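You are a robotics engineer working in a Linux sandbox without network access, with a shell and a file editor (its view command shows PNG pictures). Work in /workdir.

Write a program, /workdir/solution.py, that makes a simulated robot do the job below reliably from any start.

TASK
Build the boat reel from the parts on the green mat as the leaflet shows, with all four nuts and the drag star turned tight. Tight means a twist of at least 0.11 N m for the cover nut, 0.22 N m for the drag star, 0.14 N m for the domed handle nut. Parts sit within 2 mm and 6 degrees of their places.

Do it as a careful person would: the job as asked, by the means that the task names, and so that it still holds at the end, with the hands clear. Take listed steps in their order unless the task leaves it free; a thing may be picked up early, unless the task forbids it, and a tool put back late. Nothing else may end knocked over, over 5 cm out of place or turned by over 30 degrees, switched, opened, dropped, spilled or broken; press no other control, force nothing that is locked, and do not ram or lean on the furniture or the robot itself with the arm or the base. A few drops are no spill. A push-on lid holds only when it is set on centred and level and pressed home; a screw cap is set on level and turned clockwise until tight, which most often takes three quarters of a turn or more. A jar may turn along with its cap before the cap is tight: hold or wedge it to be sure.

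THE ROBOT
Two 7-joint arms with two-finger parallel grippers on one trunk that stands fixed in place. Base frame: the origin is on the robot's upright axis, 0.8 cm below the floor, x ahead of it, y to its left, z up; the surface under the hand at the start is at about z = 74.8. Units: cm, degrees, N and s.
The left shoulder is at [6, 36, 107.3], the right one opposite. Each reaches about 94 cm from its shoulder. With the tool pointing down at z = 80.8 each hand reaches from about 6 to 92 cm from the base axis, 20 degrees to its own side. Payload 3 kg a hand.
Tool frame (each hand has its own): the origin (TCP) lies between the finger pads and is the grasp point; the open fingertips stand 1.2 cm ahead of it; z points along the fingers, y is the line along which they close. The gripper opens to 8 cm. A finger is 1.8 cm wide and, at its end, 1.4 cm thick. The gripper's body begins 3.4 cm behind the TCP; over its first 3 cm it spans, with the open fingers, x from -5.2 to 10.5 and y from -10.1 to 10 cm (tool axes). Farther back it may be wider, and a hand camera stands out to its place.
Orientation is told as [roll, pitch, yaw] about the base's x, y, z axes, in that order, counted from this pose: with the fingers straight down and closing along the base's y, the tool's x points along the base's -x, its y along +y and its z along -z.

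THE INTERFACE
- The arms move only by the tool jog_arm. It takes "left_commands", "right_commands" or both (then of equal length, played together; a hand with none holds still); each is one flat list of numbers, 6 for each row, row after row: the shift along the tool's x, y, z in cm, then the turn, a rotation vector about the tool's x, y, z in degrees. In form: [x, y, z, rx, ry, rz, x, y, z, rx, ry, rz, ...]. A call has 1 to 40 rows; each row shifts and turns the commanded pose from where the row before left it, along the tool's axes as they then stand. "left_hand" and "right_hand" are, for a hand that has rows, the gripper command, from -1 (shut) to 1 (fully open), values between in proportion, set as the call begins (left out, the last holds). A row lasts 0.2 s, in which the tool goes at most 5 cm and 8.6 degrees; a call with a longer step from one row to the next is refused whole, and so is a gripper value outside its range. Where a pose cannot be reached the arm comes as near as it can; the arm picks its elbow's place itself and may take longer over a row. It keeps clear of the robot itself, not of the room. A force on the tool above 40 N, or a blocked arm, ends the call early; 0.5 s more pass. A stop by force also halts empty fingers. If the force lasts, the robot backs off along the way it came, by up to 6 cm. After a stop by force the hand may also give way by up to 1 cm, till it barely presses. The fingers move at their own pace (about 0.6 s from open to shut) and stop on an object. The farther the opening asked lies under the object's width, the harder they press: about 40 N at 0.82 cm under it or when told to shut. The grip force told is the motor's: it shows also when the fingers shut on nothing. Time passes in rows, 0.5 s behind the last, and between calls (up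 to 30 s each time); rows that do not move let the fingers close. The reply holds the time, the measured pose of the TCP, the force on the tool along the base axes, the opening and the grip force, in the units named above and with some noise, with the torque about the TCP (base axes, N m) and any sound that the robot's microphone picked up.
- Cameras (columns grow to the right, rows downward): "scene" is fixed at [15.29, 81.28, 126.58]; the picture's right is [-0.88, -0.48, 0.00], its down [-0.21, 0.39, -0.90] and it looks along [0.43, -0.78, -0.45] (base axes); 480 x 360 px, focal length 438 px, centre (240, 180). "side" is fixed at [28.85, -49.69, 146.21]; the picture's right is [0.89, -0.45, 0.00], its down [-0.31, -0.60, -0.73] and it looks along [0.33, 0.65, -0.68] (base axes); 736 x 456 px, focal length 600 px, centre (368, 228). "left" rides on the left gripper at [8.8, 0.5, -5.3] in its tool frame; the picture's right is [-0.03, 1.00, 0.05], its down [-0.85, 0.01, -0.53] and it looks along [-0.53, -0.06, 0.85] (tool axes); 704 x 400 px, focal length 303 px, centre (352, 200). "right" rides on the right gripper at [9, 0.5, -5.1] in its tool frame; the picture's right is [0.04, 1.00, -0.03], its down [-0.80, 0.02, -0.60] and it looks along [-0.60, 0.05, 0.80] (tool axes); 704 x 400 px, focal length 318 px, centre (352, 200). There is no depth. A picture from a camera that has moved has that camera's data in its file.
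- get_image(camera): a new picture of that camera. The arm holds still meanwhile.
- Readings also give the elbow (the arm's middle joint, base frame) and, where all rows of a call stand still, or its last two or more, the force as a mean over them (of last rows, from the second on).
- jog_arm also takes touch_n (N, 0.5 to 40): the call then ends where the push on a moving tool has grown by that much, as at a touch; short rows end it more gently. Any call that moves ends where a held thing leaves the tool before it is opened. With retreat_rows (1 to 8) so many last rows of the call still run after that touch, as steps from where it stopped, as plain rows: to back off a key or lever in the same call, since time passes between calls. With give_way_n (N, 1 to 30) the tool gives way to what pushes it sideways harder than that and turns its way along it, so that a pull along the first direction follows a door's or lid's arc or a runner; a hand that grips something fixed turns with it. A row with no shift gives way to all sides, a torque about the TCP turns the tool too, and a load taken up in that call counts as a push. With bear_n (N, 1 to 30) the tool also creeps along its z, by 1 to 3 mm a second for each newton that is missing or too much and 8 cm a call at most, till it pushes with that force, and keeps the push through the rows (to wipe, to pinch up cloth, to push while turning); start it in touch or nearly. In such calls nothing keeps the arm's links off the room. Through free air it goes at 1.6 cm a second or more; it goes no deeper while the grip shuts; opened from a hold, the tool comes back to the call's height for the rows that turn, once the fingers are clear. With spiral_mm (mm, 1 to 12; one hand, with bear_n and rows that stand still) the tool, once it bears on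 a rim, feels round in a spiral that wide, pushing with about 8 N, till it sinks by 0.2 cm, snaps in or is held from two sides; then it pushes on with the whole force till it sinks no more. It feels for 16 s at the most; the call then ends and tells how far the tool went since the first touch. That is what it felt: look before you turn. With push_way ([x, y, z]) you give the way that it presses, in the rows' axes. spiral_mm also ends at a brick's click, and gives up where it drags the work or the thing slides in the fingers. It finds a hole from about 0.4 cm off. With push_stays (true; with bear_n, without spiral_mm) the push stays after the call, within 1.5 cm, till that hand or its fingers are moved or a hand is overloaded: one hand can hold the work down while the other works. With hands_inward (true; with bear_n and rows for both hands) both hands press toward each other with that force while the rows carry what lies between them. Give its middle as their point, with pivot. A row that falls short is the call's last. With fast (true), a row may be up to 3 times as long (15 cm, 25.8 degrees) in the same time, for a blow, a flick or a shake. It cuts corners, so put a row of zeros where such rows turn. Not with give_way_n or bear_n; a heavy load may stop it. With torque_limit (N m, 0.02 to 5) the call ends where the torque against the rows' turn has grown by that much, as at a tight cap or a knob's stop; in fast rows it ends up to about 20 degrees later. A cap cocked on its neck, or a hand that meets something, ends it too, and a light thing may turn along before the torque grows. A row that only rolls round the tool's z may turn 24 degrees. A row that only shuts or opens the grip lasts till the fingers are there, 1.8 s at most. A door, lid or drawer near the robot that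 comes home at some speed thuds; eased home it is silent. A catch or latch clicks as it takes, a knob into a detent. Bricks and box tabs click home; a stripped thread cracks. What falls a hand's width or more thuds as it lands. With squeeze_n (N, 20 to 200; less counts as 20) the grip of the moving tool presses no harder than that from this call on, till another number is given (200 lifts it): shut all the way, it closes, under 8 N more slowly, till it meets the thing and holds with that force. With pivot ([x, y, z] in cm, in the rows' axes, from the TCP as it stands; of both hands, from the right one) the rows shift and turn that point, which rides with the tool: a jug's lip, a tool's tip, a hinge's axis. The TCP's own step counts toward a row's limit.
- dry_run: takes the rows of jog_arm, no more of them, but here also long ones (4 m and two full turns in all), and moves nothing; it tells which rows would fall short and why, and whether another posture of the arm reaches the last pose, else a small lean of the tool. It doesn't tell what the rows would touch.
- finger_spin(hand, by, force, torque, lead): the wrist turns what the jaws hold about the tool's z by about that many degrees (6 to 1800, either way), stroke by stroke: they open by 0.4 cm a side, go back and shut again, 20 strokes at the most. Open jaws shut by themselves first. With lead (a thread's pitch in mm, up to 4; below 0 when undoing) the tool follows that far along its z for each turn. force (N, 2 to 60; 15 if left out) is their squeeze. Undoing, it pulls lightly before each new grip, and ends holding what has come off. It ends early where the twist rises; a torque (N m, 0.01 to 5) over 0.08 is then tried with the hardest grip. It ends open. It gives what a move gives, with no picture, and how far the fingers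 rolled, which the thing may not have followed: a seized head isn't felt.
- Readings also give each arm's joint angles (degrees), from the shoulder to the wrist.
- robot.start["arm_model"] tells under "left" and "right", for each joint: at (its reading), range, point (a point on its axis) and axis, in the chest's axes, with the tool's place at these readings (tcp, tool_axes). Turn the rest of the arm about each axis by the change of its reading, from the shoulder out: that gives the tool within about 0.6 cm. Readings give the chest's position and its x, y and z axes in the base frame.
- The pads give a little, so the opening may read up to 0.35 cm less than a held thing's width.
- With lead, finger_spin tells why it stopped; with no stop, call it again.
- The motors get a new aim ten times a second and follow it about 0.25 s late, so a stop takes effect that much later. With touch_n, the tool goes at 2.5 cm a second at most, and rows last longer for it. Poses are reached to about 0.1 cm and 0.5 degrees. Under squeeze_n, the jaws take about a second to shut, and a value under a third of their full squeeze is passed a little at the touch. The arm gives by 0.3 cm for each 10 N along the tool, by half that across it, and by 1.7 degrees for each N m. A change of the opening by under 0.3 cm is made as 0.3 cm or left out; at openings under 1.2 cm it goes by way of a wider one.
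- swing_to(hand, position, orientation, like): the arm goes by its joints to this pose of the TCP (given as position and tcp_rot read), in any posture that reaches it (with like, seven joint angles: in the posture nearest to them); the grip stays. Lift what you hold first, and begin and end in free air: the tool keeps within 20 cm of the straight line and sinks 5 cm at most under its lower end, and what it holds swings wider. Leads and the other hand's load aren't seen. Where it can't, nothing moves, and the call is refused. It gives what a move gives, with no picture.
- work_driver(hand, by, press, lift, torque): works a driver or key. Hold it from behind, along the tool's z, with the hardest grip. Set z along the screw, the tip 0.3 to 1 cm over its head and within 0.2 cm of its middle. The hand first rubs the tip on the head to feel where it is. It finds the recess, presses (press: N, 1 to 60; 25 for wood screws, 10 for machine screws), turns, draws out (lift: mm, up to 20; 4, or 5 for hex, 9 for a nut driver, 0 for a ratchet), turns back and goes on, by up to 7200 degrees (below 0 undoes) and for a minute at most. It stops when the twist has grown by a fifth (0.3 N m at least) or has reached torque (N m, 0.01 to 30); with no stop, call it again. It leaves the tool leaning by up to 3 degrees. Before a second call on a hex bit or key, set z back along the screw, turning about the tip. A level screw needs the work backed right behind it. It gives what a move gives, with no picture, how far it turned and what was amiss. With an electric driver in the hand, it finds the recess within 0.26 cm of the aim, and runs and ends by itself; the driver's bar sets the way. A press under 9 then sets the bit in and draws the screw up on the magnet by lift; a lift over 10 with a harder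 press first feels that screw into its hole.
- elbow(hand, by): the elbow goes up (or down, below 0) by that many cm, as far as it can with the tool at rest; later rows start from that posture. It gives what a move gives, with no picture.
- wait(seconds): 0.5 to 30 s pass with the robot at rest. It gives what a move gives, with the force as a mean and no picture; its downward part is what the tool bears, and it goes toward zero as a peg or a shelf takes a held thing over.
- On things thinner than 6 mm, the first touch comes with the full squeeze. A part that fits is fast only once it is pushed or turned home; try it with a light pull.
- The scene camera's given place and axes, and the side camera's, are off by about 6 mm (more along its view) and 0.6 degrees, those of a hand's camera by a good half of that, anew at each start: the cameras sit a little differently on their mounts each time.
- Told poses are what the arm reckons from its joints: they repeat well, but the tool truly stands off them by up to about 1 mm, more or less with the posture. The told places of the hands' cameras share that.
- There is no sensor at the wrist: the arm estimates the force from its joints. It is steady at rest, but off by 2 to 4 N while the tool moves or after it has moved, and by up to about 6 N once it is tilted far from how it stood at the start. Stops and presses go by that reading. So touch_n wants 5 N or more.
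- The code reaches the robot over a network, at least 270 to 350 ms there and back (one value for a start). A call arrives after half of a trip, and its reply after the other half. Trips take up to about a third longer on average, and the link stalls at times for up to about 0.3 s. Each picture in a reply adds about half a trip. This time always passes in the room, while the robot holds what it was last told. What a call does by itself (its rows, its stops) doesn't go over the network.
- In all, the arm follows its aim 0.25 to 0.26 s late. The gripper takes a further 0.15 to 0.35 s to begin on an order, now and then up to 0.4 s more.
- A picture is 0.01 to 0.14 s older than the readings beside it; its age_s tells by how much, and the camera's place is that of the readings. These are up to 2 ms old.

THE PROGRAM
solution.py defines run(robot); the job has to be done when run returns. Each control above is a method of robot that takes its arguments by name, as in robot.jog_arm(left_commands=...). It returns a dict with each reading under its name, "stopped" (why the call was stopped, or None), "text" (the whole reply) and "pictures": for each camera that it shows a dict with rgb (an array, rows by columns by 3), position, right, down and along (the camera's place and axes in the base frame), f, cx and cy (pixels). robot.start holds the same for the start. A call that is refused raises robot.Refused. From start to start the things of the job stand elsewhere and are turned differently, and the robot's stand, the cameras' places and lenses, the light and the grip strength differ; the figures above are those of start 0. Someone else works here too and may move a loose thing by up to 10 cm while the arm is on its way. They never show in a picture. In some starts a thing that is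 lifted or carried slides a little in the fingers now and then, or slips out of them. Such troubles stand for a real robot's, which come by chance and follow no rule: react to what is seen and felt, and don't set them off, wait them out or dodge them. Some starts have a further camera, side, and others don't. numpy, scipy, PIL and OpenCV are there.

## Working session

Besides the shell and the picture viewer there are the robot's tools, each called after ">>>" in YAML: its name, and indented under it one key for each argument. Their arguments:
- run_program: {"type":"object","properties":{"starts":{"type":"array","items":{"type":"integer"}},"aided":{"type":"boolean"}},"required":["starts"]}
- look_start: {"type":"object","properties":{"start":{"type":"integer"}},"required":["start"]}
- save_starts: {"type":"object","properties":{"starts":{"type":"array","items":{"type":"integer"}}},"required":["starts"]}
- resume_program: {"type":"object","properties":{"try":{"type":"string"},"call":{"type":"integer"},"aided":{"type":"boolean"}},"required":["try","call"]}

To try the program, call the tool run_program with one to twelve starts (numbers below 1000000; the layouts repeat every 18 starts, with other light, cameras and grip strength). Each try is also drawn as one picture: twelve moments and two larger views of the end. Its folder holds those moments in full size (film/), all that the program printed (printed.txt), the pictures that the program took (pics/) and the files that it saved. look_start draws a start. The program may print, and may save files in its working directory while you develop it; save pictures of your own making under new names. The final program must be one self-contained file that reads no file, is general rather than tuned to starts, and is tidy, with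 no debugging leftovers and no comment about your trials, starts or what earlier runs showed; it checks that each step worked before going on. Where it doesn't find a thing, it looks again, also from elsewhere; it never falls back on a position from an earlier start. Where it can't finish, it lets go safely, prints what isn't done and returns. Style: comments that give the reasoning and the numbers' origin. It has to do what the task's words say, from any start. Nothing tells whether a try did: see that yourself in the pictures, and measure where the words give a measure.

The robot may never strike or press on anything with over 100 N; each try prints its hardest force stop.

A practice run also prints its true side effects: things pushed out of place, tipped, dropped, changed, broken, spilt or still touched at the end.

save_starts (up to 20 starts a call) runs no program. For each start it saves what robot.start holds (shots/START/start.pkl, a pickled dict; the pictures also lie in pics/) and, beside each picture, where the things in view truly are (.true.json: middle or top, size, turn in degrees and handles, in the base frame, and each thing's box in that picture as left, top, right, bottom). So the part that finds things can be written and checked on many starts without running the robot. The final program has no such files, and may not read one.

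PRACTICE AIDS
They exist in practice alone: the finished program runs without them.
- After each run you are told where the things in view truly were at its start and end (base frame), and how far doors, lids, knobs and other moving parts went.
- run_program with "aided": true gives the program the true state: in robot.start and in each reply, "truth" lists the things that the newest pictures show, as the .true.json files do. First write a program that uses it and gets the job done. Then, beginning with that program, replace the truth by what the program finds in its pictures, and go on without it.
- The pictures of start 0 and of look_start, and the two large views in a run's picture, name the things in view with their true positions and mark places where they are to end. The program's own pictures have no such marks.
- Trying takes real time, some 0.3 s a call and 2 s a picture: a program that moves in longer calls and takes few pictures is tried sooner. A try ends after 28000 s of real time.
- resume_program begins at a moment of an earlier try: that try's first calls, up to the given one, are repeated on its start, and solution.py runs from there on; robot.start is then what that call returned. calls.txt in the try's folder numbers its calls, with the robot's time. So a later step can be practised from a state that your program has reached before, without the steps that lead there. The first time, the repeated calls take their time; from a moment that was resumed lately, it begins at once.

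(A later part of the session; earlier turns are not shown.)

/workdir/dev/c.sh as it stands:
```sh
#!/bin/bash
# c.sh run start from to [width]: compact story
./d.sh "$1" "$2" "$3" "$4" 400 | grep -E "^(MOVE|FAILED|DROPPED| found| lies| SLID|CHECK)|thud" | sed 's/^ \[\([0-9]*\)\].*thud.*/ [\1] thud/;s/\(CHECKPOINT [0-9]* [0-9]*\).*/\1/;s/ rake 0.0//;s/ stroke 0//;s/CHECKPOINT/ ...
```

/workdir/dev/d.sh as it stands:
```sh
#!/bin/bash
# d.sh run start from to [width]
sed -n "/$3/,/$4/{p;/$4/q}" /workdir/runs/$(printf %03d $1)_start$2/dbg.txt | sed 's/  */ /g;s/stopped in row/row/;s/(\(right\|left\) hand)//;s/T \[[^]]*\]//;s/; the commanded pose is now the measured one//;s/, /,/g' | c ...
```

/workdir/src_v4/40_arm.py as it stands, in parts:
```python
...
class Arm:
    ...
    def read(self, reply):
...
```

```bash
cd /workdir && cat src/80_skills.py
```

```text
# ---------------------------------------------------------------- taking and placing

TOUCH = 6  # N; the force reading is off by up to 4 N while the arm moves
# Where to try a part that does not go in at once: so far along the tool's x, which is the camera's
# line of sight and least well known. The bores have 0.03 cm of play. None stands for a spiral.
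TRIES = [0, 0.06, -0.06, None, 0.15, -0.15, 0.25, -0.25, 0, None]


def sighted(kind, body, views, others):
    """The loose part, fitted to the pictures taken on the way down to it. It has to show in the latest."""
    if len(views) > 1 and len(body.edges(views[-1], others)) < 0.5 * len(body.edges(views[-1])):
        views.pop()  # something stands between it and the camera
        return body
    if len(views) == 1:
        shifts = grid(1.0, 0.07)
    else:  # the earlier pictures leave open mainly how far along their line of sight it is
        shifts = np.outer(np.arange(-1, 1.01, 0.05) / (len(views) - 1) ** 2, unit(body.middle - views[0].pose.p))
    spins = np.arange(-15, 15, 3) if kind.period and len(views) == 1 else [0]
    body = scan([body.at(body.pose * Pose(R=about_z(spin))) for spin in spins], views, shifts, others)[1]
    body = fitted(kind, body, views, others, rise=0.2 * (len(views) > 1), lean=5 * (1 < body.pose.tilt < 179))
    score = likeness(kind, body, views[-1:], others)
    debug('sighted', kind, score, body)  #DBG
    if score < (0.35 if len(views) == 1 else 0.15):  # from close by, teeth and knurls blur a rim
        raise Lost('it is not where it was seen before')
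    return body


def take(bench, move):
    """Comes down on the part in stages, looking before each, grips it and lifts it off."""
    part, arm, grip, body = move.part, move.arm, move.grip, move.body
    debug('move', part, move)  #DBG
    bench.use(arm)
    bench.move, part.last_seen = move, body.pose.p
    kind, others, views = part.kind, bench.bodies([part]), []
    away = way_up(body.pose * grip.pose)
    bench.travel(arm, grip.tool_at(body, bench.level).moved(2.5 * away + 6.5 * UP))
    arm.grip(grip.opening)
    for height, step in ((2.5, 1.0), (0, 0.3)):
        views.append(arm.look())
        body = sighted(kind, body, views, others)
        goal = grip.tool_at(body, bench.level).moved(height * away)
        arm.steer(goal, step, touch_n=TOUCH, rest=2)
        if norm(arm.pose.p - goal.p) > 0.35:
            part.blocked.append(goal)
            raise Failed('the hand met something on the way down to it')
    if grip.hold.sink and not arm.shift(-grip.hold.sink * away, 0.1, touch_n=TOUCH, rest=1):
        arm.shift(-0.1 * away)  # the tips have to bear on what it lies on, or they pass over it
    views.append(arm.look())
    body = sighted(kind, body, views, others)
    arm.grip(0)
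    move.gripped = True
    if abs(arm.opening - grip.width + 0.05) > 0.35:
        raise Lost('the fingers did not close on it')
    # The pads have centred the part between them and set it square to them.
    view = arm.look()
    in_hand, middle = view.tool.inverse() * body.pose, grip.pose.p - 0.5 * away @ body.pose.R
    axis = in_hand.R[:, 2]
    square = swing(axis, unit(axis * ((0, 1, 0) if abs(axis[1]) > 0.7 else (1, 0, 1)))) @ in_hand.R
    body = body.at(view.tool * Pose(in_hand(middle) * (1, 0, 1) - square @ middle, square))
    body = scan([body], [view], np.outer(np.arange(-0.5, 0.51, 0.05), unit(view.tool.R[:, 0] * (1, 1, 0))), others)[1]
    body = refine(body, [view], others, spin=kind.spin)
    arm.load, part.body = body.at(view.tool.inverse() * body.pose), None
    debug('gripped', kind, arm, view, body, grip)  #DBG
    arm.shift(2.5 * away, 0.7)
    arm.check_load()


def look_at_load(bench, move):
    """Takes a picture, and corrects the held part's pose if it has slid in the pads. One picture
    tells little about depth, so the slide is taken to be vertical."""
    arm, kind, others = move.arm, move.part.kind, bench.bodies()
    arm.check_load()
    view = arm.look()
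    held = arm.load.at(view.tool * arm.load.pose)
    first = held  #DBG
    # Toothed parts may also turn: the star about the finger that lies between two of its arms.
    pivot = (-1.85 * held.scale * (kind is STAR), 0, 0)
    spun = [arm.load.pose * about(pivot, [0, 0, angle]) for angle in (range(-10, 11) if kind in (STAR, RATCHET) else [0])]
    slid = scan([held.at(view.tool * pose) for pose in spun], [view], np.outer(np.arange(-0.8, 0.5, 0.02), UP), others)[1]
    if match(slid, [view], others) > max(0.3, match(held, [view], others) + 0.13):
        held = slid
    debug('held', kind, arm, view, first, held, others)  #DBG
    arm.load = held.at(view.tool.inverse() * held.pose)
    return view


def let_go(move):
    move.arm.grip(move.grip.width + LEAVE)
    move.arm.load = None
    move.arm.shift(2.5 * UP, 0.7, rest=1)


def put_down(bench, move):
    """Sets the held part down on a free place of the mat."""
    part, arm, options = move.part, move.arm, []
    for spot in free_spots(bench, part) + [move.spot] * (move.spot is not None):
        cost, yaw, _ = endings(bench, part, move.grip, spot)[bench.arms.index(arm)]
        options.append((cost + 0.05 * norm(spot - arm.pose.p) + 20 * sum(norm(spot - old.p) < 4 for old in part.blocked), yaw, spot))
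    cost, yaw, spot = min(options, key=lambda option: option[0], default=(np.inf, 0, None))
    if cost == np.inf:
        raise Failed('there is no free place for it')
    pose = Pose(spot, bench.frame.pose.R @ about_z(yaw)) * move.grip.rest
    bench.travel(arm, (pose * arm.load.pose.inverse()).moved(6 * UP))
    look_at_load(bench, move)
    goal = pose * arm.load.pose.inverse()
    for height, step in ((1.0, 1.0), (-0.3, 0.15)):
        arm.steer(goal.moved(height * UP), step, touch_n=TOUCH)
        if arm.pose.p[2] > goal.p[2] + 1.5:
            arm.shift(4 * UP, 1.0)
            part.blocked.append(goal)
            raise Failed('the hand met something on the way down to the mat')
    arm.check_load()
    if arm.load.shape is part.kind.fallen:  # give it room to settle, and look for it afterwards
        arm.grip(move.grip.opening + 1)
        arm.load, part.last_seen = None, spot
        bench.fallen.add(part.kind)
        arm.shift(4 * UP, 0.7)
    else:
        part.body, part.blocked = arm.load.at(pose), []
        let_go(move)


def pass_over(bench, move):
    """Turns the held flat part over: the hands meet level in mid air, fingers crossed at right angles, and the
    other one takes it from the far side. Returns that hand's Move."""
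    part, giver, taker = move.part, move.arm, bench.other(move.arm)
    kind, scale, middle = part.kind, move.body.scale, np.array([50, 0, bench.level + 31])
    level = {arm: Pose(middle, tool_axes(90 * arm.side, 90) @ about_z(45)) for arm in bench.arms}
    ready = {arm: Pose(middle + (-4, 36 * arm.side, 2), tool_axes(0)) for arm in bench.arms}
    held, hold = level[giver] * giver.load.pose, kind.holds[0]
    choices = [(held * Pose(R=about_z(like)), Grip(hold, scale, yaw, 0))
               for like in range(0, 360, kind.period or 10) for yaw in hold.closing or [0]]
    held, grip = min(choices, key=lambda choice: norm(rotvec_of((choice[0] * choice[1].pose).R @ level[taker].R.T)))
    level[taker] = held * grip.pose * Pose((0, 0, hold.sink))
    for arm in (giver, taker):
        bench.travel(arm, ready[arm])
    taker.grip(grip.opening)
    try:
        met = all(arm.go(level[arm] * Pose((0, 0, -8)), rest=1) for arm in (giver, taker)) and giver.go(level[giver], 2.0, rest=1)
        giver.check_load()
        if not (met and any(taker.go(level[taker], 0.5, touch_n=10, rest=1) for _ in range(2))):
            raise Failed('the hands did not come together')
        taker.grip(0)
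        if abs(taker.opening - grip.width) > 0.45:
            taker.grip(grip.opening)
            raise Failed('the other hand did not close on it')
        giver.grip(move.grip.opening)
        giver.load, taker.load = None, Body(kind.shape, level[taker].inverse() * held, scale)
        bench.move = Move(part, taker, taker.load.at(held), grip)
        bench.move.gripped = True
    finally:
        for arm in (giver, taker):
            arm.shift(-8 * arm.pose.R[:, 2], 2.0)
            arm.go(ready[arm], rest=1)
        bench.park(bench.other(bench.move.arm))
        bench.use(bench.move.arm)
    return bench.move


def line_up(bench, move):
    """Brings the held part over its place. Returns the frame as measured from there, in the same
    pictures as the part, so that the errors of the arm and the camera cancel."""
    part, arm = move.part, move.arm
    bench.travel(arm, move.tool_for(bench.frame, max(part.entry + 5, 13.5)))
    views = [look_at_load(bench, move)]
    arm.steer(move.tool_for(bench.frame, part.entry + 1.3), 1.0, touch_n=8, rest=2)
    views.append(look_at_load(bench, move))
    if move.height(bench.frame) > part.entry + 1.7:
        raise Failed('something is in the way above its place')
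    hiding = [arm.load.at(view.tool * arm.load.pose) for view in views]
    frame = refine(bench.frame, views, hiding, rise=0.1, spin=1, riders=[p.body for p in bench.parts if p.done])
    debug('frame', frame, bench.frame)  #DBG
    return frame


def feel_down(move, frame, offset, z):
    """Lowers the held part, that far off its measured place, to height z or till it touches."""
    arm = move.arm
    aside = offset * unit(arm.pose.R[:, 0] * (1, 1, 0))
    # The joints' friction holds the hand off its aim by the way it last went, so that way is down.
    above = min(move.height(frame) + 0.3, move.part.entry + 0.5)
    poses = [arm.corrected(move.tool_for(frame, above + rise).moved(aside)) for rise in (0.4, 0.2, 0)]
    arm.follow(arm.between(arm.aim, poses[0]) + poses, rest=1)
    arm.steer(move.tool_for(frame, z).moved(aside), 0.13, touch_n=TOUCH, rest=1)


def insert(bench, move):
    """Feels the held part down to where it is let go, or to where its thread starts. Returns the
    frame as measured from there."""
    part, arm = move.part, move.arm
    tight = part.kind is BEARING  # it has to be pushed into its cup, and cocks unless it is wiggled
    for _ in range(2):
        frame = line_up(bench, move)
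        goal = part.release((arm.load.pose.inverse().p[2] - move.grip.under) / frame.scale)
        in_the_air = not part.thread and goal > part.seat[2] + 0.1
        for offset in [0, None] if tight else TRIES:
            if offset is None:
                arm.spiral(*((20, 0.2) if tight else (10, 0.4)))
            else:
                feel_down(move, frame, offset, goal if in_the_air else goal - 0.45)
            arm.check_load()
            debug('felt', part, arm, frame, offset, goal)  #DBG
            # A thread starts so little below the screw's tip that, after a spiral, only a turn will tell.
            if move.height(frame) < goal + SEATED * (2 if part.thread and offset is None else 1) and (offset is None or not tight):
                return frame
    raise Failed('it does not go into its place')


def press_home(move):
    """Presses on the part with the shut fingertips, harder than a tight seat takes (25 N)."""
    arm, above = move.arm, move.arm.aim
    arm.grip(0)
    arm.shift(-1.5 * UP, 0.5, touch_n=8, rest=1)
    arm.shift(-2.2 * UP, 0.1, touch_n=28)
    debug('pressed', (arm.pose.p - above.p))  #DBG
    arm.go(above, 0.7)
    arm.grip(move.grip.width + LEAVE)


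def check_place(bench, move, frame):
    """Looks whether the part that was let go sits on its seat; in doubt, also from other sides."""
    part, arm = move.part, move.arm
    views = [arm.look()]
    arm.shift(7 * UP, rest=2)
    views.append(arm.look())
    score, rise, body = over_place(bench, part, frame, views)
    if part.kind is PINION:  # steel on steel hardly shows, but it was felt down to its seat
        return
    if score < 0.3 or rise > SEATED:
        score, rise, body = look_at_place(bench, part)
    if score < 0.25:
        raise Lost('it is not in its place')
    if rise > SEATED:
        part.body = body
        raise Failed('it stands above its seat')


def place(bench, move):
    """Sets the held part in its place."""
    frame = insert(bench, move)
    move.part.body = move.part.seated(bench.frame, move.yaw)
    let_go(move)
    if move.part.kind is BEARING:
        press_home(move)
    check_place(bench, move, frame)
```

```bash
cd /workdir/dev && sed -n 861,915p ../runs/031_start110/dbg.txt | sed 's/  */ /g;s/T \[[^]]*\]//' | cut -c1-220; ./c.sh 31 110 "MOVE cover nut" "MOVE spacer" | grep -v found | head -50
```

```text
 placed 217 drag star 0.66 rise 0.10 lean 0.3 
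CHECKPOINT 14 757 2779s cpu 354s 295MB
MOVE handle ('right', 'cost 6.5 tilt 0 rake 0.0 yaw 90 stroke 0')
 [758] r [43.58, 7.01, 84.02] [0.2, 0.1, -156.4] F [-1.5, 1.5, 2.8]  w 4.93 0.0 
 [759] r {'right_hand': -0.28} [43.58, 7.0, 84.02] [0.2, 0.1, -156.0] F [-1.3, 1.3, 3.2]  w 2.92 0.1 
 sighted 219 handle 0.73 [43.55 7.11 73.68] t0 
 [761] r {'touch_n': 6} [43.51, 7.12, 77.48] [-0.1, 0.0, -156.8] F [-1.4, 1.6, 1.1]  w 2.92 0.1 
 sighted 220 handle 0.66 [43.55 7.1 73.68] t0 
 [763] r {'touch_n': 6} [43.6, 7.08, 75.02] [-0.1, 0.0, -156.8] F [-1.8, 0.4, 3.4]  w 2.92 0.1 
 sighted 221 handle 0.58 [43.57 7.07 73.69] t0 
 [765] r {'right_hand': -1.0} [43.6, 7.08, 75.02] [-0.1, 0.0, -156.8] F [-1.9, 0.3, 3.2]  w 1.5 35.2 
 gripped 222 handle 0.48 w -0.08 load [-0.06 -0. -0.01] 
 [767] r [43.56, 7.06, 77.49] [-0.1, 0.0, -156.9] F [-1.2, 0.4, 1.2]  w 1.5 34.9 
 [768] r [43.59, 7.1, 89.2] [-0.2, 0.1, -156.9] F [-2.0, 1.8, 0.8]  w 0.0 25.3 stopped in row 4 (right hand): the held thing left the tool; the commanded pose is now the measured one
 [769] r [43.58, 7.11, 89.19] [-0.1, 0.0, -156.8] F [-2.8, 1.5, 1.1]  w 0.0 25.2 
FAILED it slipped out of the fingers
 [770] r {'right_hand': -0.41} [43.58, 7.11, 89.2] [-0.1, 0.0, -156.8] F [-2.8, 1.5, 1.1]  w 2.41 0.0 
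 [771] r [43.54, 7.09, 93.16] [-0.2, 0.0, -156.9] F [-1.2, -0.6, 1.6]  w 2.41 0.0 
CHECKPOINT 14 771 2798s cpu 356s 295MB
 [772] r [40.38, -60.13, 107.78] [0.2, 0.1, -34.8] F [-2.4, 1.2, 1.0]  w 2.41 0.1 
 [773] l [52.29, 14.62, 87.3] [0.0, 31.7, 15.9] F [-1.1, -0.4, 0.2]  w 3.45 0.0 
 [775] l [41.97, 7.25, 87.25] [0.0, 31.6, 1.7] F [-0.8, -1.1, -0.9]  w 3.45 0.0 
 [777] l [51.23, -2.35, 87.27] [0.4, 31.9, -40.1] F [-1.6, -0.4, 0.6]  w 3.45 0.0 
 cand handle 0.39 [38.4 12.9] t24 lo-1.0; 0.17 [38.5 13.3] t1 lo-0.1; 0.17 [40.5 14.1] t85 lo-0.3; 0.14 [38.4 6.7] t23 lo0.6; 0.12 [37.2 7.4] t1 lo-0.2;
 [779] l [68.45, 12.33, 90.99] [0.1, 31.9, -20.8] F [-1.0, -1.5, 2.1]  w 3.45 0.1 
 [781] l [50.37, 4.9, 90.99] [0.1, 32.3, -166.0] F [0.7, 0.5, 0.8]  w 3.45 0.0 
 [783] l [40.47, 60.02, 107.85] [0.1, -0.1, 34.9] F [-0.3, -0.7, 0.4]  w 3.45 0.1 
 [784] r [58.29, -0.71, 91.68] [0.3, 32.0, 165.8] F [-2.5, 3.5, 0.5]  w 2.41 0.0 
 placed 226 handle 0.08 rise 0.20 lean 2.7 
 placed 227 handle -0.35 rise -0.05 lean 1.1 
 placed 228 handle -0.39 rise 0.10 lean 2.6 
 [786] r [54.26, -15.03, 91.04] [0.2, 32.1, 23.4] F [-1.4, 0.2, 1.6]  w 2.41 0.1 
 [788] r [67.24, -13.96, 91.01] [0.0, 32.1, 19.6] F [-3.1, -0.1, 2.3]  w 2.41 0.1 
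 [790] r [70.82, -12.48, 91.04] [0.3, 31.9, 152.1] F [-3.9, 1.6, 1.7]  w 2.41 0.0 
 [792] r [40.37, -60.08, 107.8] [0.0, -0.2, -34.8] F [-2.0, 1.3, 1.4]  w 2.41 0.0 
 [793] l [68.52, 5.25, 90.32] [0.0, 32.1, -158.0] F [0.8, 0.4, 0.9]  w 3.45 0.0 
 [795] l [66.98, 25.77, 90.31] [0.2, 32.2, -140.9] F [1.5, 0.5, 0.4]  w 3.45 0.0 
 [797] l [63.36, 26.95, 90.36] [0.1, 31.8, -8.9] F [-1.1, -1.7, -0.8]  w 3.45 0.0 
 [799] l [50.35, 25.25, 90.27] [0.1, 31.8, -13.5] F [-1.8, -1.4, 1.0]  w 3.45 0.1 
 [801] l [51.69, 1.34, 90.31] [0.3, 32.0, -36.8] F [-0.4, -0.7, -0.6]  w 3.45 0.1 
 found 236 handle nut 0.72 [ 49.09 -18.35 74.66] t1 
 cand handle 0.40 [63.9 8.3] t3 lo10.2; 0.27 [ 89.4 -20.7] t3 lo0.5; 0.17 [39.2 8.6] t85 lo-0.3; 0.08 [ 74.1 -10.3] t85 lo0.2; 0.02 [40.5 8.9] t17 lo0.9;
 [803] l [46.86, 15.93, 87.35] [0.1, 31.8, -26.4] F [-0.4, -1.7, 0.5]  w 3.45 0.1 
 [805] l [38.71, 13.89, 93.96] [-0.2, 10.0, 1.9] F [0.5, -0.7, 0.2]  w 3.45 0.1 
 [807] l [46.2, 2.8, 87.32] [0.2, 32.0, -39.5] F [-2.5, 1.2, 0.2]  w 3.45 0.0 
 cand handle 0.14 [38.6 12.9] t18 lo-0.1; 0.14 [38.5 13.2] t6 lo-0.0; 0.12 [35.8 14.4] t2 lo-0.2; 0.12 [38.7 15.2] t2 lo-0.2; 0.10 [38.9 11.7] t85 lo0.8;
 [809] l [40.49, 60.09, 107.87] [0.1, 0.0, 34.8] F [-0.1, -0.3, 0.6]  w 3.45 0.1 
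 [810] r [69.08, -1.52, 88.1] [-0.1, 31.8, 160.9] F [-1.7, 1.5, 2.2]  w 2.41 0.1 
 [813] r [58.58, -7.52, 88.07] [-0.3, 32.0, 159.9] F [-2.6, 1.2, 1.3]  w 2.41 0.0 
 [815] r [69.34, -12.98, 88.08] [-0.1, 31.9, 152.3] F [-1.7, 0.3, 0.9]  w 2.41 0.0 
 cand handle 0.20 [ 52.2 -23.5] t5 lo0.3; 0.17 [61.5 -3.6] t1 lo10.4; 0.16 [64. -2.6] t85 lo9.8; 0.11 [78.5 6.8] t1 lo10.4; 0.11 [ 55.3 -24.3] t85 lo-0.2;
FAILED it was not found
CHECKPOINT 14 816 3094s cpu 555s 295MB
 [817] r [40.4, -60.14, 107.76] [0.0, 0.0, -35.0] F [-2.4, 0.3, 3.2]  w 2.41 0.2 
 [818] l [52.3, 14.57, 87.3] [-0.2, 31.8, 15.7] F [-2.0, -1.6, 0.1]  w 3.45 0.1 
MOVE cover nut ('left','cost 3.9 tilt 0 yaw 52 stroke 260')
 SLID 113 cover nut -0.03 0.81 [0. 0. 0.1] [0. 0. 0.] old new 
CK 10 360
MOVE cover nut ('right','cost 6.7 tilt 0 yaw 142 stroke 130')
CK 11 437
MOVE cover nut ('left','cost 12.7 tilt 6 yaw 352 stroke 140')
 [450] thud
FAILED it slipped out of the fingers
CK 11 453
 lies cover nut [132,133,134] 79 0.85 t0 lo-0.2; 39 0.58 t42 lo0.2; 13 0.36 t89 lo-0.2; 13 0.35 t89 lo-0.1; 44 0.46 t180 lo0.0; 
MOVE cover nut ('left','cost 10.1 tilt -6 yaw 181')
FAILED it slipped out of the fingers
CK 11 484
 lies cover nut [143,144,145] 15 0.37 t0 lo-0.1; 79 0.70 t42 lo-0.1; 15 0.29 t89 lo-0.1; 9 0.29 t89 lo-0.1; 11 0.34 t180 lo0.1; 
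MOVE cover nut ('right','cost -4.6 tilt -4 yaw -52')
 [512] thud
FAILED it slipped out of the fingers
CK 11 515
 lies cover nut [164,165,166] 17 0.38 t0 lo-0.2; 14 0.39 t42 lo-0.0; 103 0.70 t89 lo-0.0; 70 0.60 t89 lo0.0; 20 0.37 t180 lo0.3; 
FAILED it cannot be set on its foot
CK 11 552
 lies cover nut [170,171,172] 15 0.38 t0 lo-0.1; 22 0.40 t41 lo-0.1; 107 0.74 t89 lo0.0; 68 0.61 t89 lo0.1; 13 0.36 t180 lo0.3; 
MOVE cover nut ('left','cost 29.4 tilt 24 yaw -52')
 SLID 177 cover nut 0.35 0.57 [-0.12 0. 0.27] [0. 0. 0.] old new 
 lies cover nut [181,182,183] 10 0.29 t0 lo-0.1; 19 0.36 t42 lo-0.0; 123 0.73 t89 lo0.0; 87 0.58 t89 lo0.0; 12 0.34 t180 lo0.3; 
MOVE cover nut ('right','cost 11.0 tilt 39 yaw 127')
 lies cover nut [192,193,194] 126 0.86 t0 lo0.0; 35 0.51 t42 lo0.0; 8 0.33 t89 lo-0.1; -6 0.25 t89 lo-0.1; 49 0.51 t180 lo0.3; 
MOVE cover nut ('right','cost 6.6 tilt 0 yaw 167 stroke 130')
CK 12 696
MOVE spacer sleeve ('right','cost 11.4 tilt 0 yaw 357')
```

```bash
cd /workdir && cat src/40_arm.py src/60_parts.py
```

```text
# ---------------------------------------------------------------- one arm

DOWN = np.diag([-1.0, 1.0, -1.0])  # tool axes at roll = pitch = yaw = 0
STILL = [0.0] * 6
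# Lengths from robot.start["arm_model"]: shoulder to elbow, elbow to wrist, and from the wrist
# to the TCP along and across the tool; the forearm's roll axis is 12.1 degrees off its length.
UPPER_ARM, FOREARM, WRIST_ALONG, WRIST_ACROSS, FOREARM_SKEW = 32.66, 39.28, 20.7, 8.8, 12.1


def tool_axes(yaw, tilt=0.0):
    """Fingers down, turned by yaw, then tilted about the closing line toward the camera's side."""
    return about_z(yaw) @ DOWN @ turn([0, tilt, 0])


class Arm:
    """Moves one arm to poses in the base frame and keeps its latest readings."""

    def __init__(self, robot, name):
        self.robot, self.name, self.side = robot, name, 1 if name == 'left' else -1
        self.shoulder = np.add(robot.start['chest position'], robot.start['arm_model'][name]['point'][0])
        self.roll_range = robot.start['arm_model'][name]['range'][6]
        self.read(robot.start)
        self.aim = self.pose  # the commanded pose, from which jog_arm counts
        picture = robot.start['pictures'].get(name) or self.picture()
        self.camera = Camera(self.pose.inverse() * told_pose(picture))
        self.load = None  # the held part's body, in the tool frame
        self.frame = None  # the reel's frame as this arm's camera places it

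    def read(self, reply):
        def own(key):
            return np.array(reply[f'{self.name}_{key}'], float)

        R = Rotation.from_euler('xyz', own('tcp_rot'), degrees=True).as_matrix() @ DOWN
        self.pose, self.force, self.torque = Pose(own('position'), R), own('force'), own('ft_torque')
        self.opening, self.grip_force = float(own('gripper_width')), float(own('grip_force'))
        self.joints, self.elbow = own('joint angles'), own('elbow')
        return reply

    def picture(self):
        return self.robot.get_image(camera=self.name)['pictures'][self.name]

    def look(self):
        return View(self.picture(), self.camera, self.opening)

    def posture(self, tool):
        """With the elbow up: the wrist's place, its bend (joint 6) and its roll (joint 7)."""
        z, forearm = tool.R[:, 2], unit((tool.p - self.shoulder) * (1, 1, 0))
        for _ in range(5):
            out = unit(forearm - z * (forearm @ z))
            wrist = tool.p - WRIST_ALONG * z - WRIST_ACROSS * out
            reach, line = norm(wrist - self.shoulder), unit(wrist - self.shoulder)
            cosine = (reach ** 2 + FOREARM ** 2 - UPPER_ARM ** 2) / (2 * reach * FOREARM)
            dip = math.acos(np.clip(cosine, -1, 1)) + math.radians(FOREARM_SKEW)
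            forearm = unit(forearm + 3 * (line * math.cos(dip) - unit(UP - line * line[2]) * math.sin(dip)))
        bend = math.degrees(math.acos(np.clip(forearm @ z, -1, 1))) * np.sign(np.cross(z, out) @ np.cross(line, UP))
        roll = -self.side * math.degrees(math.atan2(out @ tool.R[:, 1], -out @ tool.R[:, 0]))
        middle = np.mean(self.roll_range)
        return wrist, bend, middle + wrap(roll - middle)

    def spare(self, tool):
        """How far the pose keeps off the arm's limits: 0 just within them, 1 at ease."""
        wrist, bend, roll = self.posture(tool)
        return min(UPPER_ARM + FOREARM - 0.5 - norm(wrist - self.shoulder), (norm((wrist - self.shoulder)[:2]) - 21) / 2,
                   (bend - 6) / 4, 166 - bend, (roll - self.roll_range[0] - 6) / 6, (self.roll_range[1] - 6 - roll) / 6)

    def strain(self, tool):
        """A cost that grows toward the arm's limits."""
        spare = self.spare(tool)
        return 1.5 / spare if spare > 0.1 else np.inf

    def between(self, a, b, step=4.0, twist=7.5):
        """Poses from a (not included) to b, rolling the way round that joint 7 allows."""
        lean = rotvec_of(swing(a.R[:, 2], b.R[:, 2]))
        expected = (self.side * (self.posture(a)[2] - self.posture(b)[2])
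                    + azimuth(a.p - self.shoulder) - azimuth(b.p - self.shoulder))
        roll = expected + wrap(rotvec_of((turn(lean) @ a.R).T @ b.R)[2] - expected)
        n = max(1, math.ceil(max(norm(b.p - a.p) / step, math.hypot(norm(lean), roll) / twist)))
        return [Pose(a.p + (b.p - a.p) * t, turn(lean * t) @ a.R @ about_z(roll * t))
                for t in np.arange(1, n + 1) / n]

    def jog(self, rows, opening=None, **options):
        if opening is not None:
            options[self.name + '_hand'] = float(np.clip(opening / 4 - 1, -1, 1))
        options[self.name + '_commands'] = [float(x) for row in rows for x in row]
        return self.read(self.robot.jog_arm(**options))

    def follow(self, poses, rest=0, **options):
        """Runs through the poses, then rests for some rows. False if it stopped or fell short."""
        poses = list(poses) + [poses[-1]] * rest
        for first in range(0, len(poses), 40):
            rows = []
            for pose in poses[first:first + 40]:
                # jog_arm keeps two decimals; what a row loses by that is made up in the next.
                step = self.aim.inverse() * pose
                rows.append(np.round([*step.p, *rotvec_of(step.R)], 2))
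                self.aim = self.aim * Pose(rows[-1][:3], turn(rows[-1][3:]))
            reply = self.jog(rows, **options)
            miss = self.aim.inverse() * self.pose
            if reply['stopped'] or 'out of reach' in reply['text'] or norm(miss.p) > 1.2:
                self.aim = self.pose
                if 'left the tool' in reply['text']:
                    self.jog([STILL] * 3)  # once the fingers stand, their opening tells
                    self.check_load()
                return False
        return True

    def go(self, goal, step=4.0, **options):
        return self.follow(self.between(self.aim, goal, step), **options)

    def shift(self, way, step=4.0, **options):
        return self.go(self.aim.moved(way), step, **options)

    def corrected(self, goal):
        """The aim for a goal, allowing for how far friction leaves the tool behind its aim."""
        return Pose(self.aim.p + goal.p - self.pose.p, goal.R @ self.pose.R.T @ self.aim.R)

    def steer(self, goal, step=1.0, **options):
        return self.go(self.corrected(goal), step, **options)

    def grip(self, opening):
        """Sets the opening and waits till the fingers stand."""
        self.jog([STILL] * 3, opening=opening)
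        for _ in range(5):
            before = self.opening
            if abs(before - opening) < 0.1 or (opening == 0 and self.grip_force > 20):
                break
            self.jog([STILL] * 2)
            if abs(self.opening - before) < 0.03:
                break

    def spiral(self, force, width):
        """Lets the arm feel round for the hole under the held part, and push it in with that force."""
        self.jog([STILL] * 5, bear_n=force, spiral_mm=10 * width, push_way=[float(x) for x in -UP @ self.aim.R])
        self.aim = self.pose

    def check_load(self):
        if self.load and self.opening < 0.3:
            self.load = None
            raise Lost('it slipped out of the fingers')

    def lift_elbow(self):
        """The elbow drifts sideways as the arm works; poses repeat best with it on top."""
        across = unit(np.cross(UP, self.posture(self.pose)[0] - self.shoulder))
        if abs((self.elbow - self.shoulder) @ across) > 7:
            try:
                self.read(self.robot.elbow(hand=self.name, by=15))
            except self.robot.Refused:
                pass


# ---------------------------------------------------------------- the parts and their places

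SEAT_YAWS = {BRIDGE: [0], COVER: [0], HANDLE: [-90, 90]}  # the handle's slot fits the flats of the shaft
SEATED = 0.3  # heights are known to about 0.15 cm, and what could stop a part short is at least 0.4 cm higher


class Part:
    """One part of the kit. seat: its place in the frame's axes. entry: the height in those axes at
    which its foot first meets what guides it."""

    def __init__(self, kind, at, z, entry, thread=None):
        self.kind, self.seat, self.entry, self.thread = kind, np.array([*at, z]), entry, thread
        self.body = None  # where it is; None while that is not known, or while it is held
        self.last_seen = None
        self.blocked = []  # tool poses that met something unknown on the way down to it
        self.done = False

    def release(self, tips):
        """The height to which the hand lowers it. Over the drive shaft the palm would meet the shaft's tip
        with the fingertips at 10.4, so a ring is let go well down the shaft and slides the rest."""
        if self.thread:
            return self.thread.start
        return max(self.seat[2], 10.95 - tips) if tuple(self.seat[:2]) == SHAFT else self.seat[2]

    def forget(self):
        if self.body:
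            self.body, self.last_seen = None, self.body.pose.p

    def pose_on(self, frame, yaw, z):
        return Pose(frame.point([*self.seat[:2], z]), frame.pose.R @ about_z(yaw))

    def seated(self, frame, yaw):
        return Body(self.kind.shape, self.pose_on(frame, yaw, self.seat[2]), frame.scale)


class Thread:
    """start: height at which it takes. pitch in cm. torque: the twist that counts as tight, in N m."""

    def __init__(self, start, pitch, torque):
        self.start, self.pitch, self.torque = start, pitch, torque


def kit():
    """The parts in the leaflet's order. Each seat's height is the sum of what lies under it."""
    middle, post_tips, shaft_tip = (0, 0), 11.5, 15.0
    return [Part(BEARING, middle, 2.35, 2.72), Part(SPOOL, middle, 2.55, 3.35), Part(BRIDGE, middle, 7.6, post_tips),
            Part(RATCHET, SHAFT, 8.0, shaft_tip), Part(PINION, middle, 8.0, 9.65), Part(GEAR, SHAFT, 8.4, shaft_tip),
            Part(DISC, SHAFT, 9.4, shaft_tip), Part(PLATE, SHAFT, 9.6, shaft_tip), Part(COVER, middle, 8.0, shaft_tip),
            *(Part(NUT, post, 10.6, post_tips, Thread(11.1, 0.08, 0.11)) for post in POSTS),
            Part(SLEEVE, SHAFT, 10.5, shaft_tip), Part(STAR, SHAFT, 12.2, shaft_tip, Thread(12.65, 0.1, 0.22)),
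            Part(HANDLE, SHAFT, 13.4, shaft_tip), Part(CAP, SHAFT, 14.0, shaft_tip, Thread(14.5, 0.08, 0.14))]


def levelled(body):
    """A fitted lean of a few degrees is noise."""
    axis = body.pose.R[:, 2]
    return body if 10 < body.pose.tilt < 170 else body.at(Pose(body.pose.p, swing(axis, np.sign(axis[2]) * UP) @ body.pose.R))


def place_under(bench, body):
    """The place from which the search for a part's pose looks 1.1 cm up: the table, unless it lies on the reel."""
    foot = body.skin[:, 2].min()
    return np.array([*body.middle[:2], bench.level if foot < bench.level + 2.1 else foot - 0.5])


def floating(bench, body):
    """Up to 0.3 for a fit that does not rest on the table, which makes it less likely."""
    return np.clip(abs(body.skin[:, 2].min() - bench.level) - 0.25, 0, 0.3)


def find_parts(bench, views, least=0.5):
    """Looks in the views for each part whose place is not known."""
    frame, ground = bench.frame, bench.ground
    plans = [Plan(view, bench.level + 1.2, view.pose.p, 22, 0.09) for view in views]

    def missing():
        return {part.kind: part for part in bench.parts[::-1] if part.body is None}

    def standing(kind):
        # The two flat rings come on pegs 2 cm high; a small part may lie on something 1 cm thick.
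        feet = [0, 1, 2] if kind in (RATCHET, DISC) else [0, 1] if kind.radius < 3 else [0.1]
        if kind in bench.fallen:  # it may lie on the side plate, or on the topmost wide part of the reel
            feet.append(max([2.3] + [p.seat[2] + p.kind.mark[2] for p in bench.parts if p.done and p.kind.radii[0] > 3]))
        return level_finds(kind, feet, plans, frame, bench.bodies())

    def is_new(kind, point):
        # What has lain off the mat all along is a neighbour's.
        return ((ground.beyond(point) < (2 if kind in bench.fallen else 9) or ground.has_changed(point))
                and all(body.gap(point[None]) > 0.05 and norm((body.middle - point)[:2]) > 0.7 for body in bench.bodies()))

    def take(finds, least):
        finds = [(kind, score - 0.1 * sum(norm(body.middle - miss) < 1.5 for miss in bench.misses), body) for kind, score, body in finds]
        # The neighbours' kits have parts that look much the same, so those on the mat come first.
        finds.sort(key=lambda f: 0.02 * np.clip(ground.beyond(f[2].middle), 0, 9) - f[1])
        for kind, score, body in finds:
            if kind in missing() and score > least and is_new(kind, body.middle):
                debug('found', kind, score, body)  #DBG
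                missing()[kind].body = levelled(body)

    take([(kind, *find) for kind in missing() if kind not in bench.fallen for find in standing(kind)], 0.6)
    rest = []
    for kind in missing():  # what is left may be half hidden by another part, lean on something, or have fallen over
        finds = sorted((find for find in standing(kind) if is_new(kind, find[1].middle)), key=lambda find: -find[0])
        spots = [place_under(bench, body) for _, body in finds[:2 if kind.radius > 2 else 4]]
        spots += [spot for spot in ground.spots(kind.radius, bench.bodies(), bench.boards)
                  if all(norm(spot - old) > 0.7 for old in spots)][:3 if kind.radius > 2 else 5]
        for spot in spots:
            finds += tilted_finds(kind, spot, views, frame, bench.bodies())
        debug('candidates', kind, finds)  #DBG
        rest += [(kind, score - 0.3 * floating(bench, body), body) for score, body in finds]
    take(rest, least)


def take_stock(bench):
    """Maps the table and finds all loose parts afresh."""
    views = bench.survey()
    if bench.ground is None:
        bench.ground = Ground(bench.frame, views + bench.first_views)
        bench.leaflets = find_leaflets(views + bench.first_views, bench.ground)
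        views += bench.first_views[1::7]  # two of them show what stands close to the frame
        bench.first_views = []
    else:
        bench.ground.update(views)
        bench.ground.compare(views)
    for part in bench.parts:
        if not part.done:
            part.body = None
    find_parts(bench, views)
    rings = [part.body for part in bench.parts if part.kind in (RATCHET, DISC)]
    if all(rings) and not bench.boards:
        bench.boards = find_boards(views, bench.frame, *(ring.pose.p for ring in rings))


def over_place(bench, part, frame, views):
    """Fits the part on its seat or above it. Returns its likeness, its height over the seat and its body."""
    kind, others = part.kind, bench.bodies([part])
    seated = [part.seated(frame, yaw) for yaw in SEAT_YAWS.get(kind, range(0, kind.period or 1, 3))]
    body = scan(seated, views, np.outer(np.arange(-0.2, part.entry - part.seat[2], 0.05), UP), others)[1]
    body = refine(body, views, others, lean=3, spin=kind.spin)
    found = likeness(kind, body, views, others), frame.local(body.pose.p)[2] - part.seat[2], body
    debug('placed', part, views, found)  #DBG
    return found


def look_at_place(bench, part):
    """The best of over_place in pictures from three sides of the reel."""
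    found, riders = [(0.0, 0.0, None)], [p.body for p in bench.parts if p.done]
    frame, eye = bench.frame, bench.frame.point([0, 0, 27])
    for view in bench.look_down([eye + 8 * heading(way) for way in (90, 180, 270)]):
        found.append(over_place(bench, part, refine(frame, [view], spin=1, riders=riders), [view]))
    return max(found, key=lambda f: f[0])


def look_round(bench, place, least):
    views = bench.look_down([np.array([*place[:2], bench.level + 23]) + 7 * heading(way) for way in (60, 180, 300)])
    bench.ground.update(views)
    find_parts(bench, views, least)


def see_how_it_lies(bench, part):
    """From afar, a part looks much the same on its foot and on its head; closer pictures from three sides tell."""
    kind, spot = part.kind, place_under(bench, part.body)
    views = bench.look_down([spot + (15 + kind.radius) * UP + 7 * heading(way) for way in (60, 180, 300)])
    others, finds = bench.bodies([part]), []
    for score, body in tilted_finds(kind, spot, views, bench.frame, others):
        weight = max(score, 0) ** 0.3 * (0.95 if body.pose.tilt > 10 else 1) * (1 - 0.4 * floating(bench, body))
        finds.append((weight * evidence(kind, body, views, others), score, body))
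    debug('lies', kind, views, finds)  #DBG
    _, score, body = max(finds, key=lambda find: find[0], default=(0, 0, None))
    if score > 0.3:
        part.body = levelled(body)


def search_for(bench, part):
    """Looks for a part round the place where it was last seen, on the reel, over the whole mat, and
    at last wherever something unknown lies."""
    if part.last_seen is not None:
        look_round(bench, part.last_seen, 0.6)
    if part.body is None and part.kind in bench.fallen:
        score, rise, body = look_at_place(bench, part)
        if score > 0.45:
            part.body, part.done = body, rise < SEATED and not part.thread
    if part.body is None:
        take_stock(bench)
    for spot in bench.ground.spots(part.kind.radius, bench.bodies(), bench.boards)[:3]:
        if part.body is None:
            look_round(bench, spot, 0.45)
    if part.body is None:
        raise Failed('it was not found')
```

```bash
cd /workdir/dev && cat drop.py d1.py; cat > nat.py <<'E'
import glob,re,sys
for f in sorted(glob.glob('../runs/0*/dbg.txt')):
    n=int(f.split('/')[2][:3])
    if n in (28,29,30) or n<12: continue
    L=open(f).read().split('\n'); mv=None
    for i,l in enumerate(L):
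        if l.startswith('MOVE'): mv=l[5:20]; g=None
        if l.startswith('  gripped'):
            for j in range(i-1,i-4,-1):
                m=re.search(r'\[(\d+)\].*?\[([-\d.]+), ([-\d.]+), ([-\d.]+)\]',L[j])
                if m: g=[float(x) for x in m.groups()]; break
        if 'left the tool' in l and g:
            m=re.search(r'\[(\d+)\].*?\[([-\d.]+), ([-\d.]+), ([-\d.]+)\]',l); p=[float(x) for x in m.groups()]
            if 'slipped' in ' '.join(L[i:i+4]):
                fo=[x for x in L[i:i+60] if x.startswith('  found') and mv[:5] in x]
                print(f.split('/')[2],mv.split('(')[0],'call+%d'%(p[0]-g[0]),'up %.1f'%(p[3]-g[3]),'across %.1f'%((p[1]-g[1])**2+(p[2]-g[2])**2)**.5,p[1:3],re.sub(' +',' ',fo[0]).split(mv[:5])[1][:48] if fo else '-')
E
python3 nat.py
```

```text
def truth_of(part,arm,others):
    arm.picture(); T=[t for t in TRUTH['now'] if TNAME[part.kind.name] in t['name'] and all(norm(np.array(t['centre'])-o)>.6 for o in others)]
    return '%s t%d'%(np.round(np.array(T[0]['centre'])-(0,0,BB[0].level),1),T[0]['tilt']) if T else '?'
def drop(B,part,h,tilt):
    make_room(B,part)
    for spot in free_spots(B,part):
        move=plan(B,part,spot)
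        if move: break
    else: raise Failed('no plan')
    take(B,move); arm=move.arm
    best=min((pose_costs(B,Pose(spot+(h+2.5)*UP,tool_axes(y,tilt)),(2,5),[part])[B.arms.index(arm)],y) for y in range(0,360,20))
    if best[0]==np.inf: raise Failed('no drop pose')
    goal=Pose(spot,tool_axes(best[1],tilt)); goal=goal.moved((max(B.level-goal(arm.load.skin)[:,2].min(),2.5)+h)*UP)
    B.travel(arm,goal.moved(max(0,9-h)*UP)); arm.go(goal,1,touch_n=6)
    arm.grip(min(8,move.grip.width+2)); arm.load=None; note_loss(B); tidy_up(B)
def recover(B,part):
    debug('checkpoint',B,B.parts.index(part))
    make_room(B,part); move=plan(B,part) if part.kind in (DISC,RATCHET,SPOOL,BRIDGE) else None
    if move: take(B,move); put_down(B,move)
    elif cost_ahead(B,part,part.body)==np.inf: part.body,part.last_seen=None,part.body.pose.p; raise Failed('no hand')
def run(robot):
    robot=Spy(robot); B=Bench(robot); BB[:]=[B]; rng=np.random.default_rng(int(abs(robot.start['left_position'][0])*100))
    try:
        persist(B,Bench.locate_frame); persist(B,take_stock)
        for kind,h,tilt in DROPS(rng):
            part=min((p for p in B.parts if p.kind is kind and p.body),key=lambda p:p.body.pose.p[0],default=None)
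            if not part: continue
            others=[p.body.middle for p in B.parts if p.kind is kind and p is not part and p.body]
            try: persist(B,drop,part,h,tilt,tries=2)
            except Failed as e: print('no drop',kind.name,e); continue
            n=NCALL[0]; a=truth_of(part,B.active,others); say('DROPPED',kind.name,a)
            try: persist(B,recover,part,tries=4); res='ok'
            except Failed as e: res='GAVE UP'; part.body=None
            print('==',kind.name,'h%d t%d'%(h,tilt),a,'->',res,truth_of(part,B.active,others),'calls',n,NCALL[0])
    finally: dump()
def DROPS(rng):
    small=[(k,rng.choice([1,3,6]),rng.uniform(35,60)) for k in (NUT,CAP,SLEEVE,PINION,BEARING)]
    flat=[(k,rng.choice([3,6]),rng.uniform(55,70)) for k in (PLATE,RATCHET,STAR)]+[(SPOOL,10,rng.uniform(15,35))]
    return [flat[i] for i in rng.permutation(4)[:2]]+[small[i] for i in rng.permutation(5)[:3]]
022_start41 cover nut  call+2 up 2.5 across 0.2 [55.53, 14.51]  nut 0.65 [ 75.88 -20.84 75.07] t2 err [-0.12 0.
022_start43 pinion  call+3 up 16.5 across 5.4 [51.73, 10.42] n 0.83 [51.19 10.77 74.28] t1 err [ 0.09 -0.03 0
026_start36 pressure plate  call+3 up 13.0 across 8.7 [59.73, 4.46] ure plate 0.67 [62.15 -0.69 75.47] t1 err [-0.05
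026_start40 cover nut  call+3 up 16.5 across 2.7 [70.69, 24.66]  nut 0.57 [79.23 34.68 73.54] t6 err [-0.32 -0.1
026_start40 cover nut  call+17 up 10.8 across 23.6 [58.62, 24.21]  nut 0.55 [46.26 4.85 72.63] t60 err [-14.64 -3.
026_start44 drive gear  call+3 up 10.4 across 0.0 [51.93, -13.58]  gear 0.79 [ 51.81 -13.88 73.22] t1 err [-0.19 -
026_start45 cover nut  call+25 up 14.8 across 18.6 [59.78, -15.79]  nut 0.78 [57.58 13.53 73.92] t38 err [-3.37 22.
026_start46 drive gear  call+9 up 14.4 across 9.5 [57.78, 8.16]  gear 0.72 [ 59.8 -19.07 74.99] t46 err [ 1.89 -
026_start49 cover nut  call+3 up 15.9 across 0.1 [69.37, -2.04]  nut 0.88 [66.99 3.64 75.01] t1 err [-0. -0.05 0
027_start60 gear cover  call+3 up 16.8 across 3.7 [73.7, 5.84] cover 0.89 [77.52 1.19 74.35] t0 err [ 0.02 -0.0
027_start60 handle nut  call+3 up 13.5 across 2.4 [53.89, -31.46] e nut 0.83 [ 51.89 -19.26 74.33] t19 err [ 0. 0.
027_start62 drag disc  call+3 up 11.0 across 0.1 [77.59, -21.97] disc 0.71 [ 79.02 -23.76 74.64] t1 err [ 0.02 0.
027_start63 drag star  call+3 up 14.5 across 0.8 [48.77, -37.0] star 0.72 [ 48.92 -38.46 73.18] t0 err [-0.01 0.
027_start66 drag disc  call+2 up 2.5 across 0.1 [70.11, -8.78] disc 0.78 [70.18 -8.78 75.8 ] t3 err [-0.02 0.13
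027_start66 gear cover  call+2 up 2.5 across 0.0 [63.91, 38.52] cover 0.88 [64.15 38.3 73.94] t0 err [-0.05 0.01
027_start66 spacer sleeve  call+3 up 5.5 across 1.9 [56.96, -0.08] r sleeve 0.86 [56.94 6.28 74.26] t1 err [ 0.02 -
031_start100 pinion  call+3 up 16.5 across 11.4 [50.82, 16.38] n 0.80 [49.42 18.37 73.32] t1 
031_start104 drive gear  call+3 up 9.9 across 2.3 [53.56, 13.39]  gear 0.85 [53.57 13.37 74.71] t3 
031_start104 pressure plate  call+3 up 18.6 across 1.6 [73.34, 6.61] ure plate 0.73 [74.01 6.57 74.56] t1 
031_start104 handle nut  call+3 up 13.4 across 3.8 [43.11, -9.94] e nut 0.78 [ 39.77 -14.5 74.45] t0 
031_start108 ratchet wheel  call+2 up 2.5 across 0.0 [77.17, -10.39] et wheel 0.65 [ 77.2 -10.32 76.82] t1 
031_start108 drive gear  call+3 up 7.5 across 0.0 [46.52, 20.3]  gear 0.66 [47.3 25.09 74.87] t1 
031_start108 handle  call+3 up 15.5 across 3.1 [57.89, 25.28] e 0.62 [59.88 26.33 75.74] t85 
031_start110 spool  call+3 up 9.5 across 0.1 [70.76, -9.1]  0.83 [70.77 -9.27 73.94] t1 
031_start110 cover nut  call+3 up 15.4 across 8.5 [68.46, 4.36]  nut 0.72 [79.53 4.79 73.69] t0 
031_start110 cover nut  call+3 up 10.5 across 8.9 [44.31, 24.95]  nut 0.73 [55.47 10.9 74.57] t90 
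031_start110 handle  call+3 up 14.2 across 0.0 [43.59, 7.1] e nut 0.72 [ 49.09 -18.35 74.66] t1 
```

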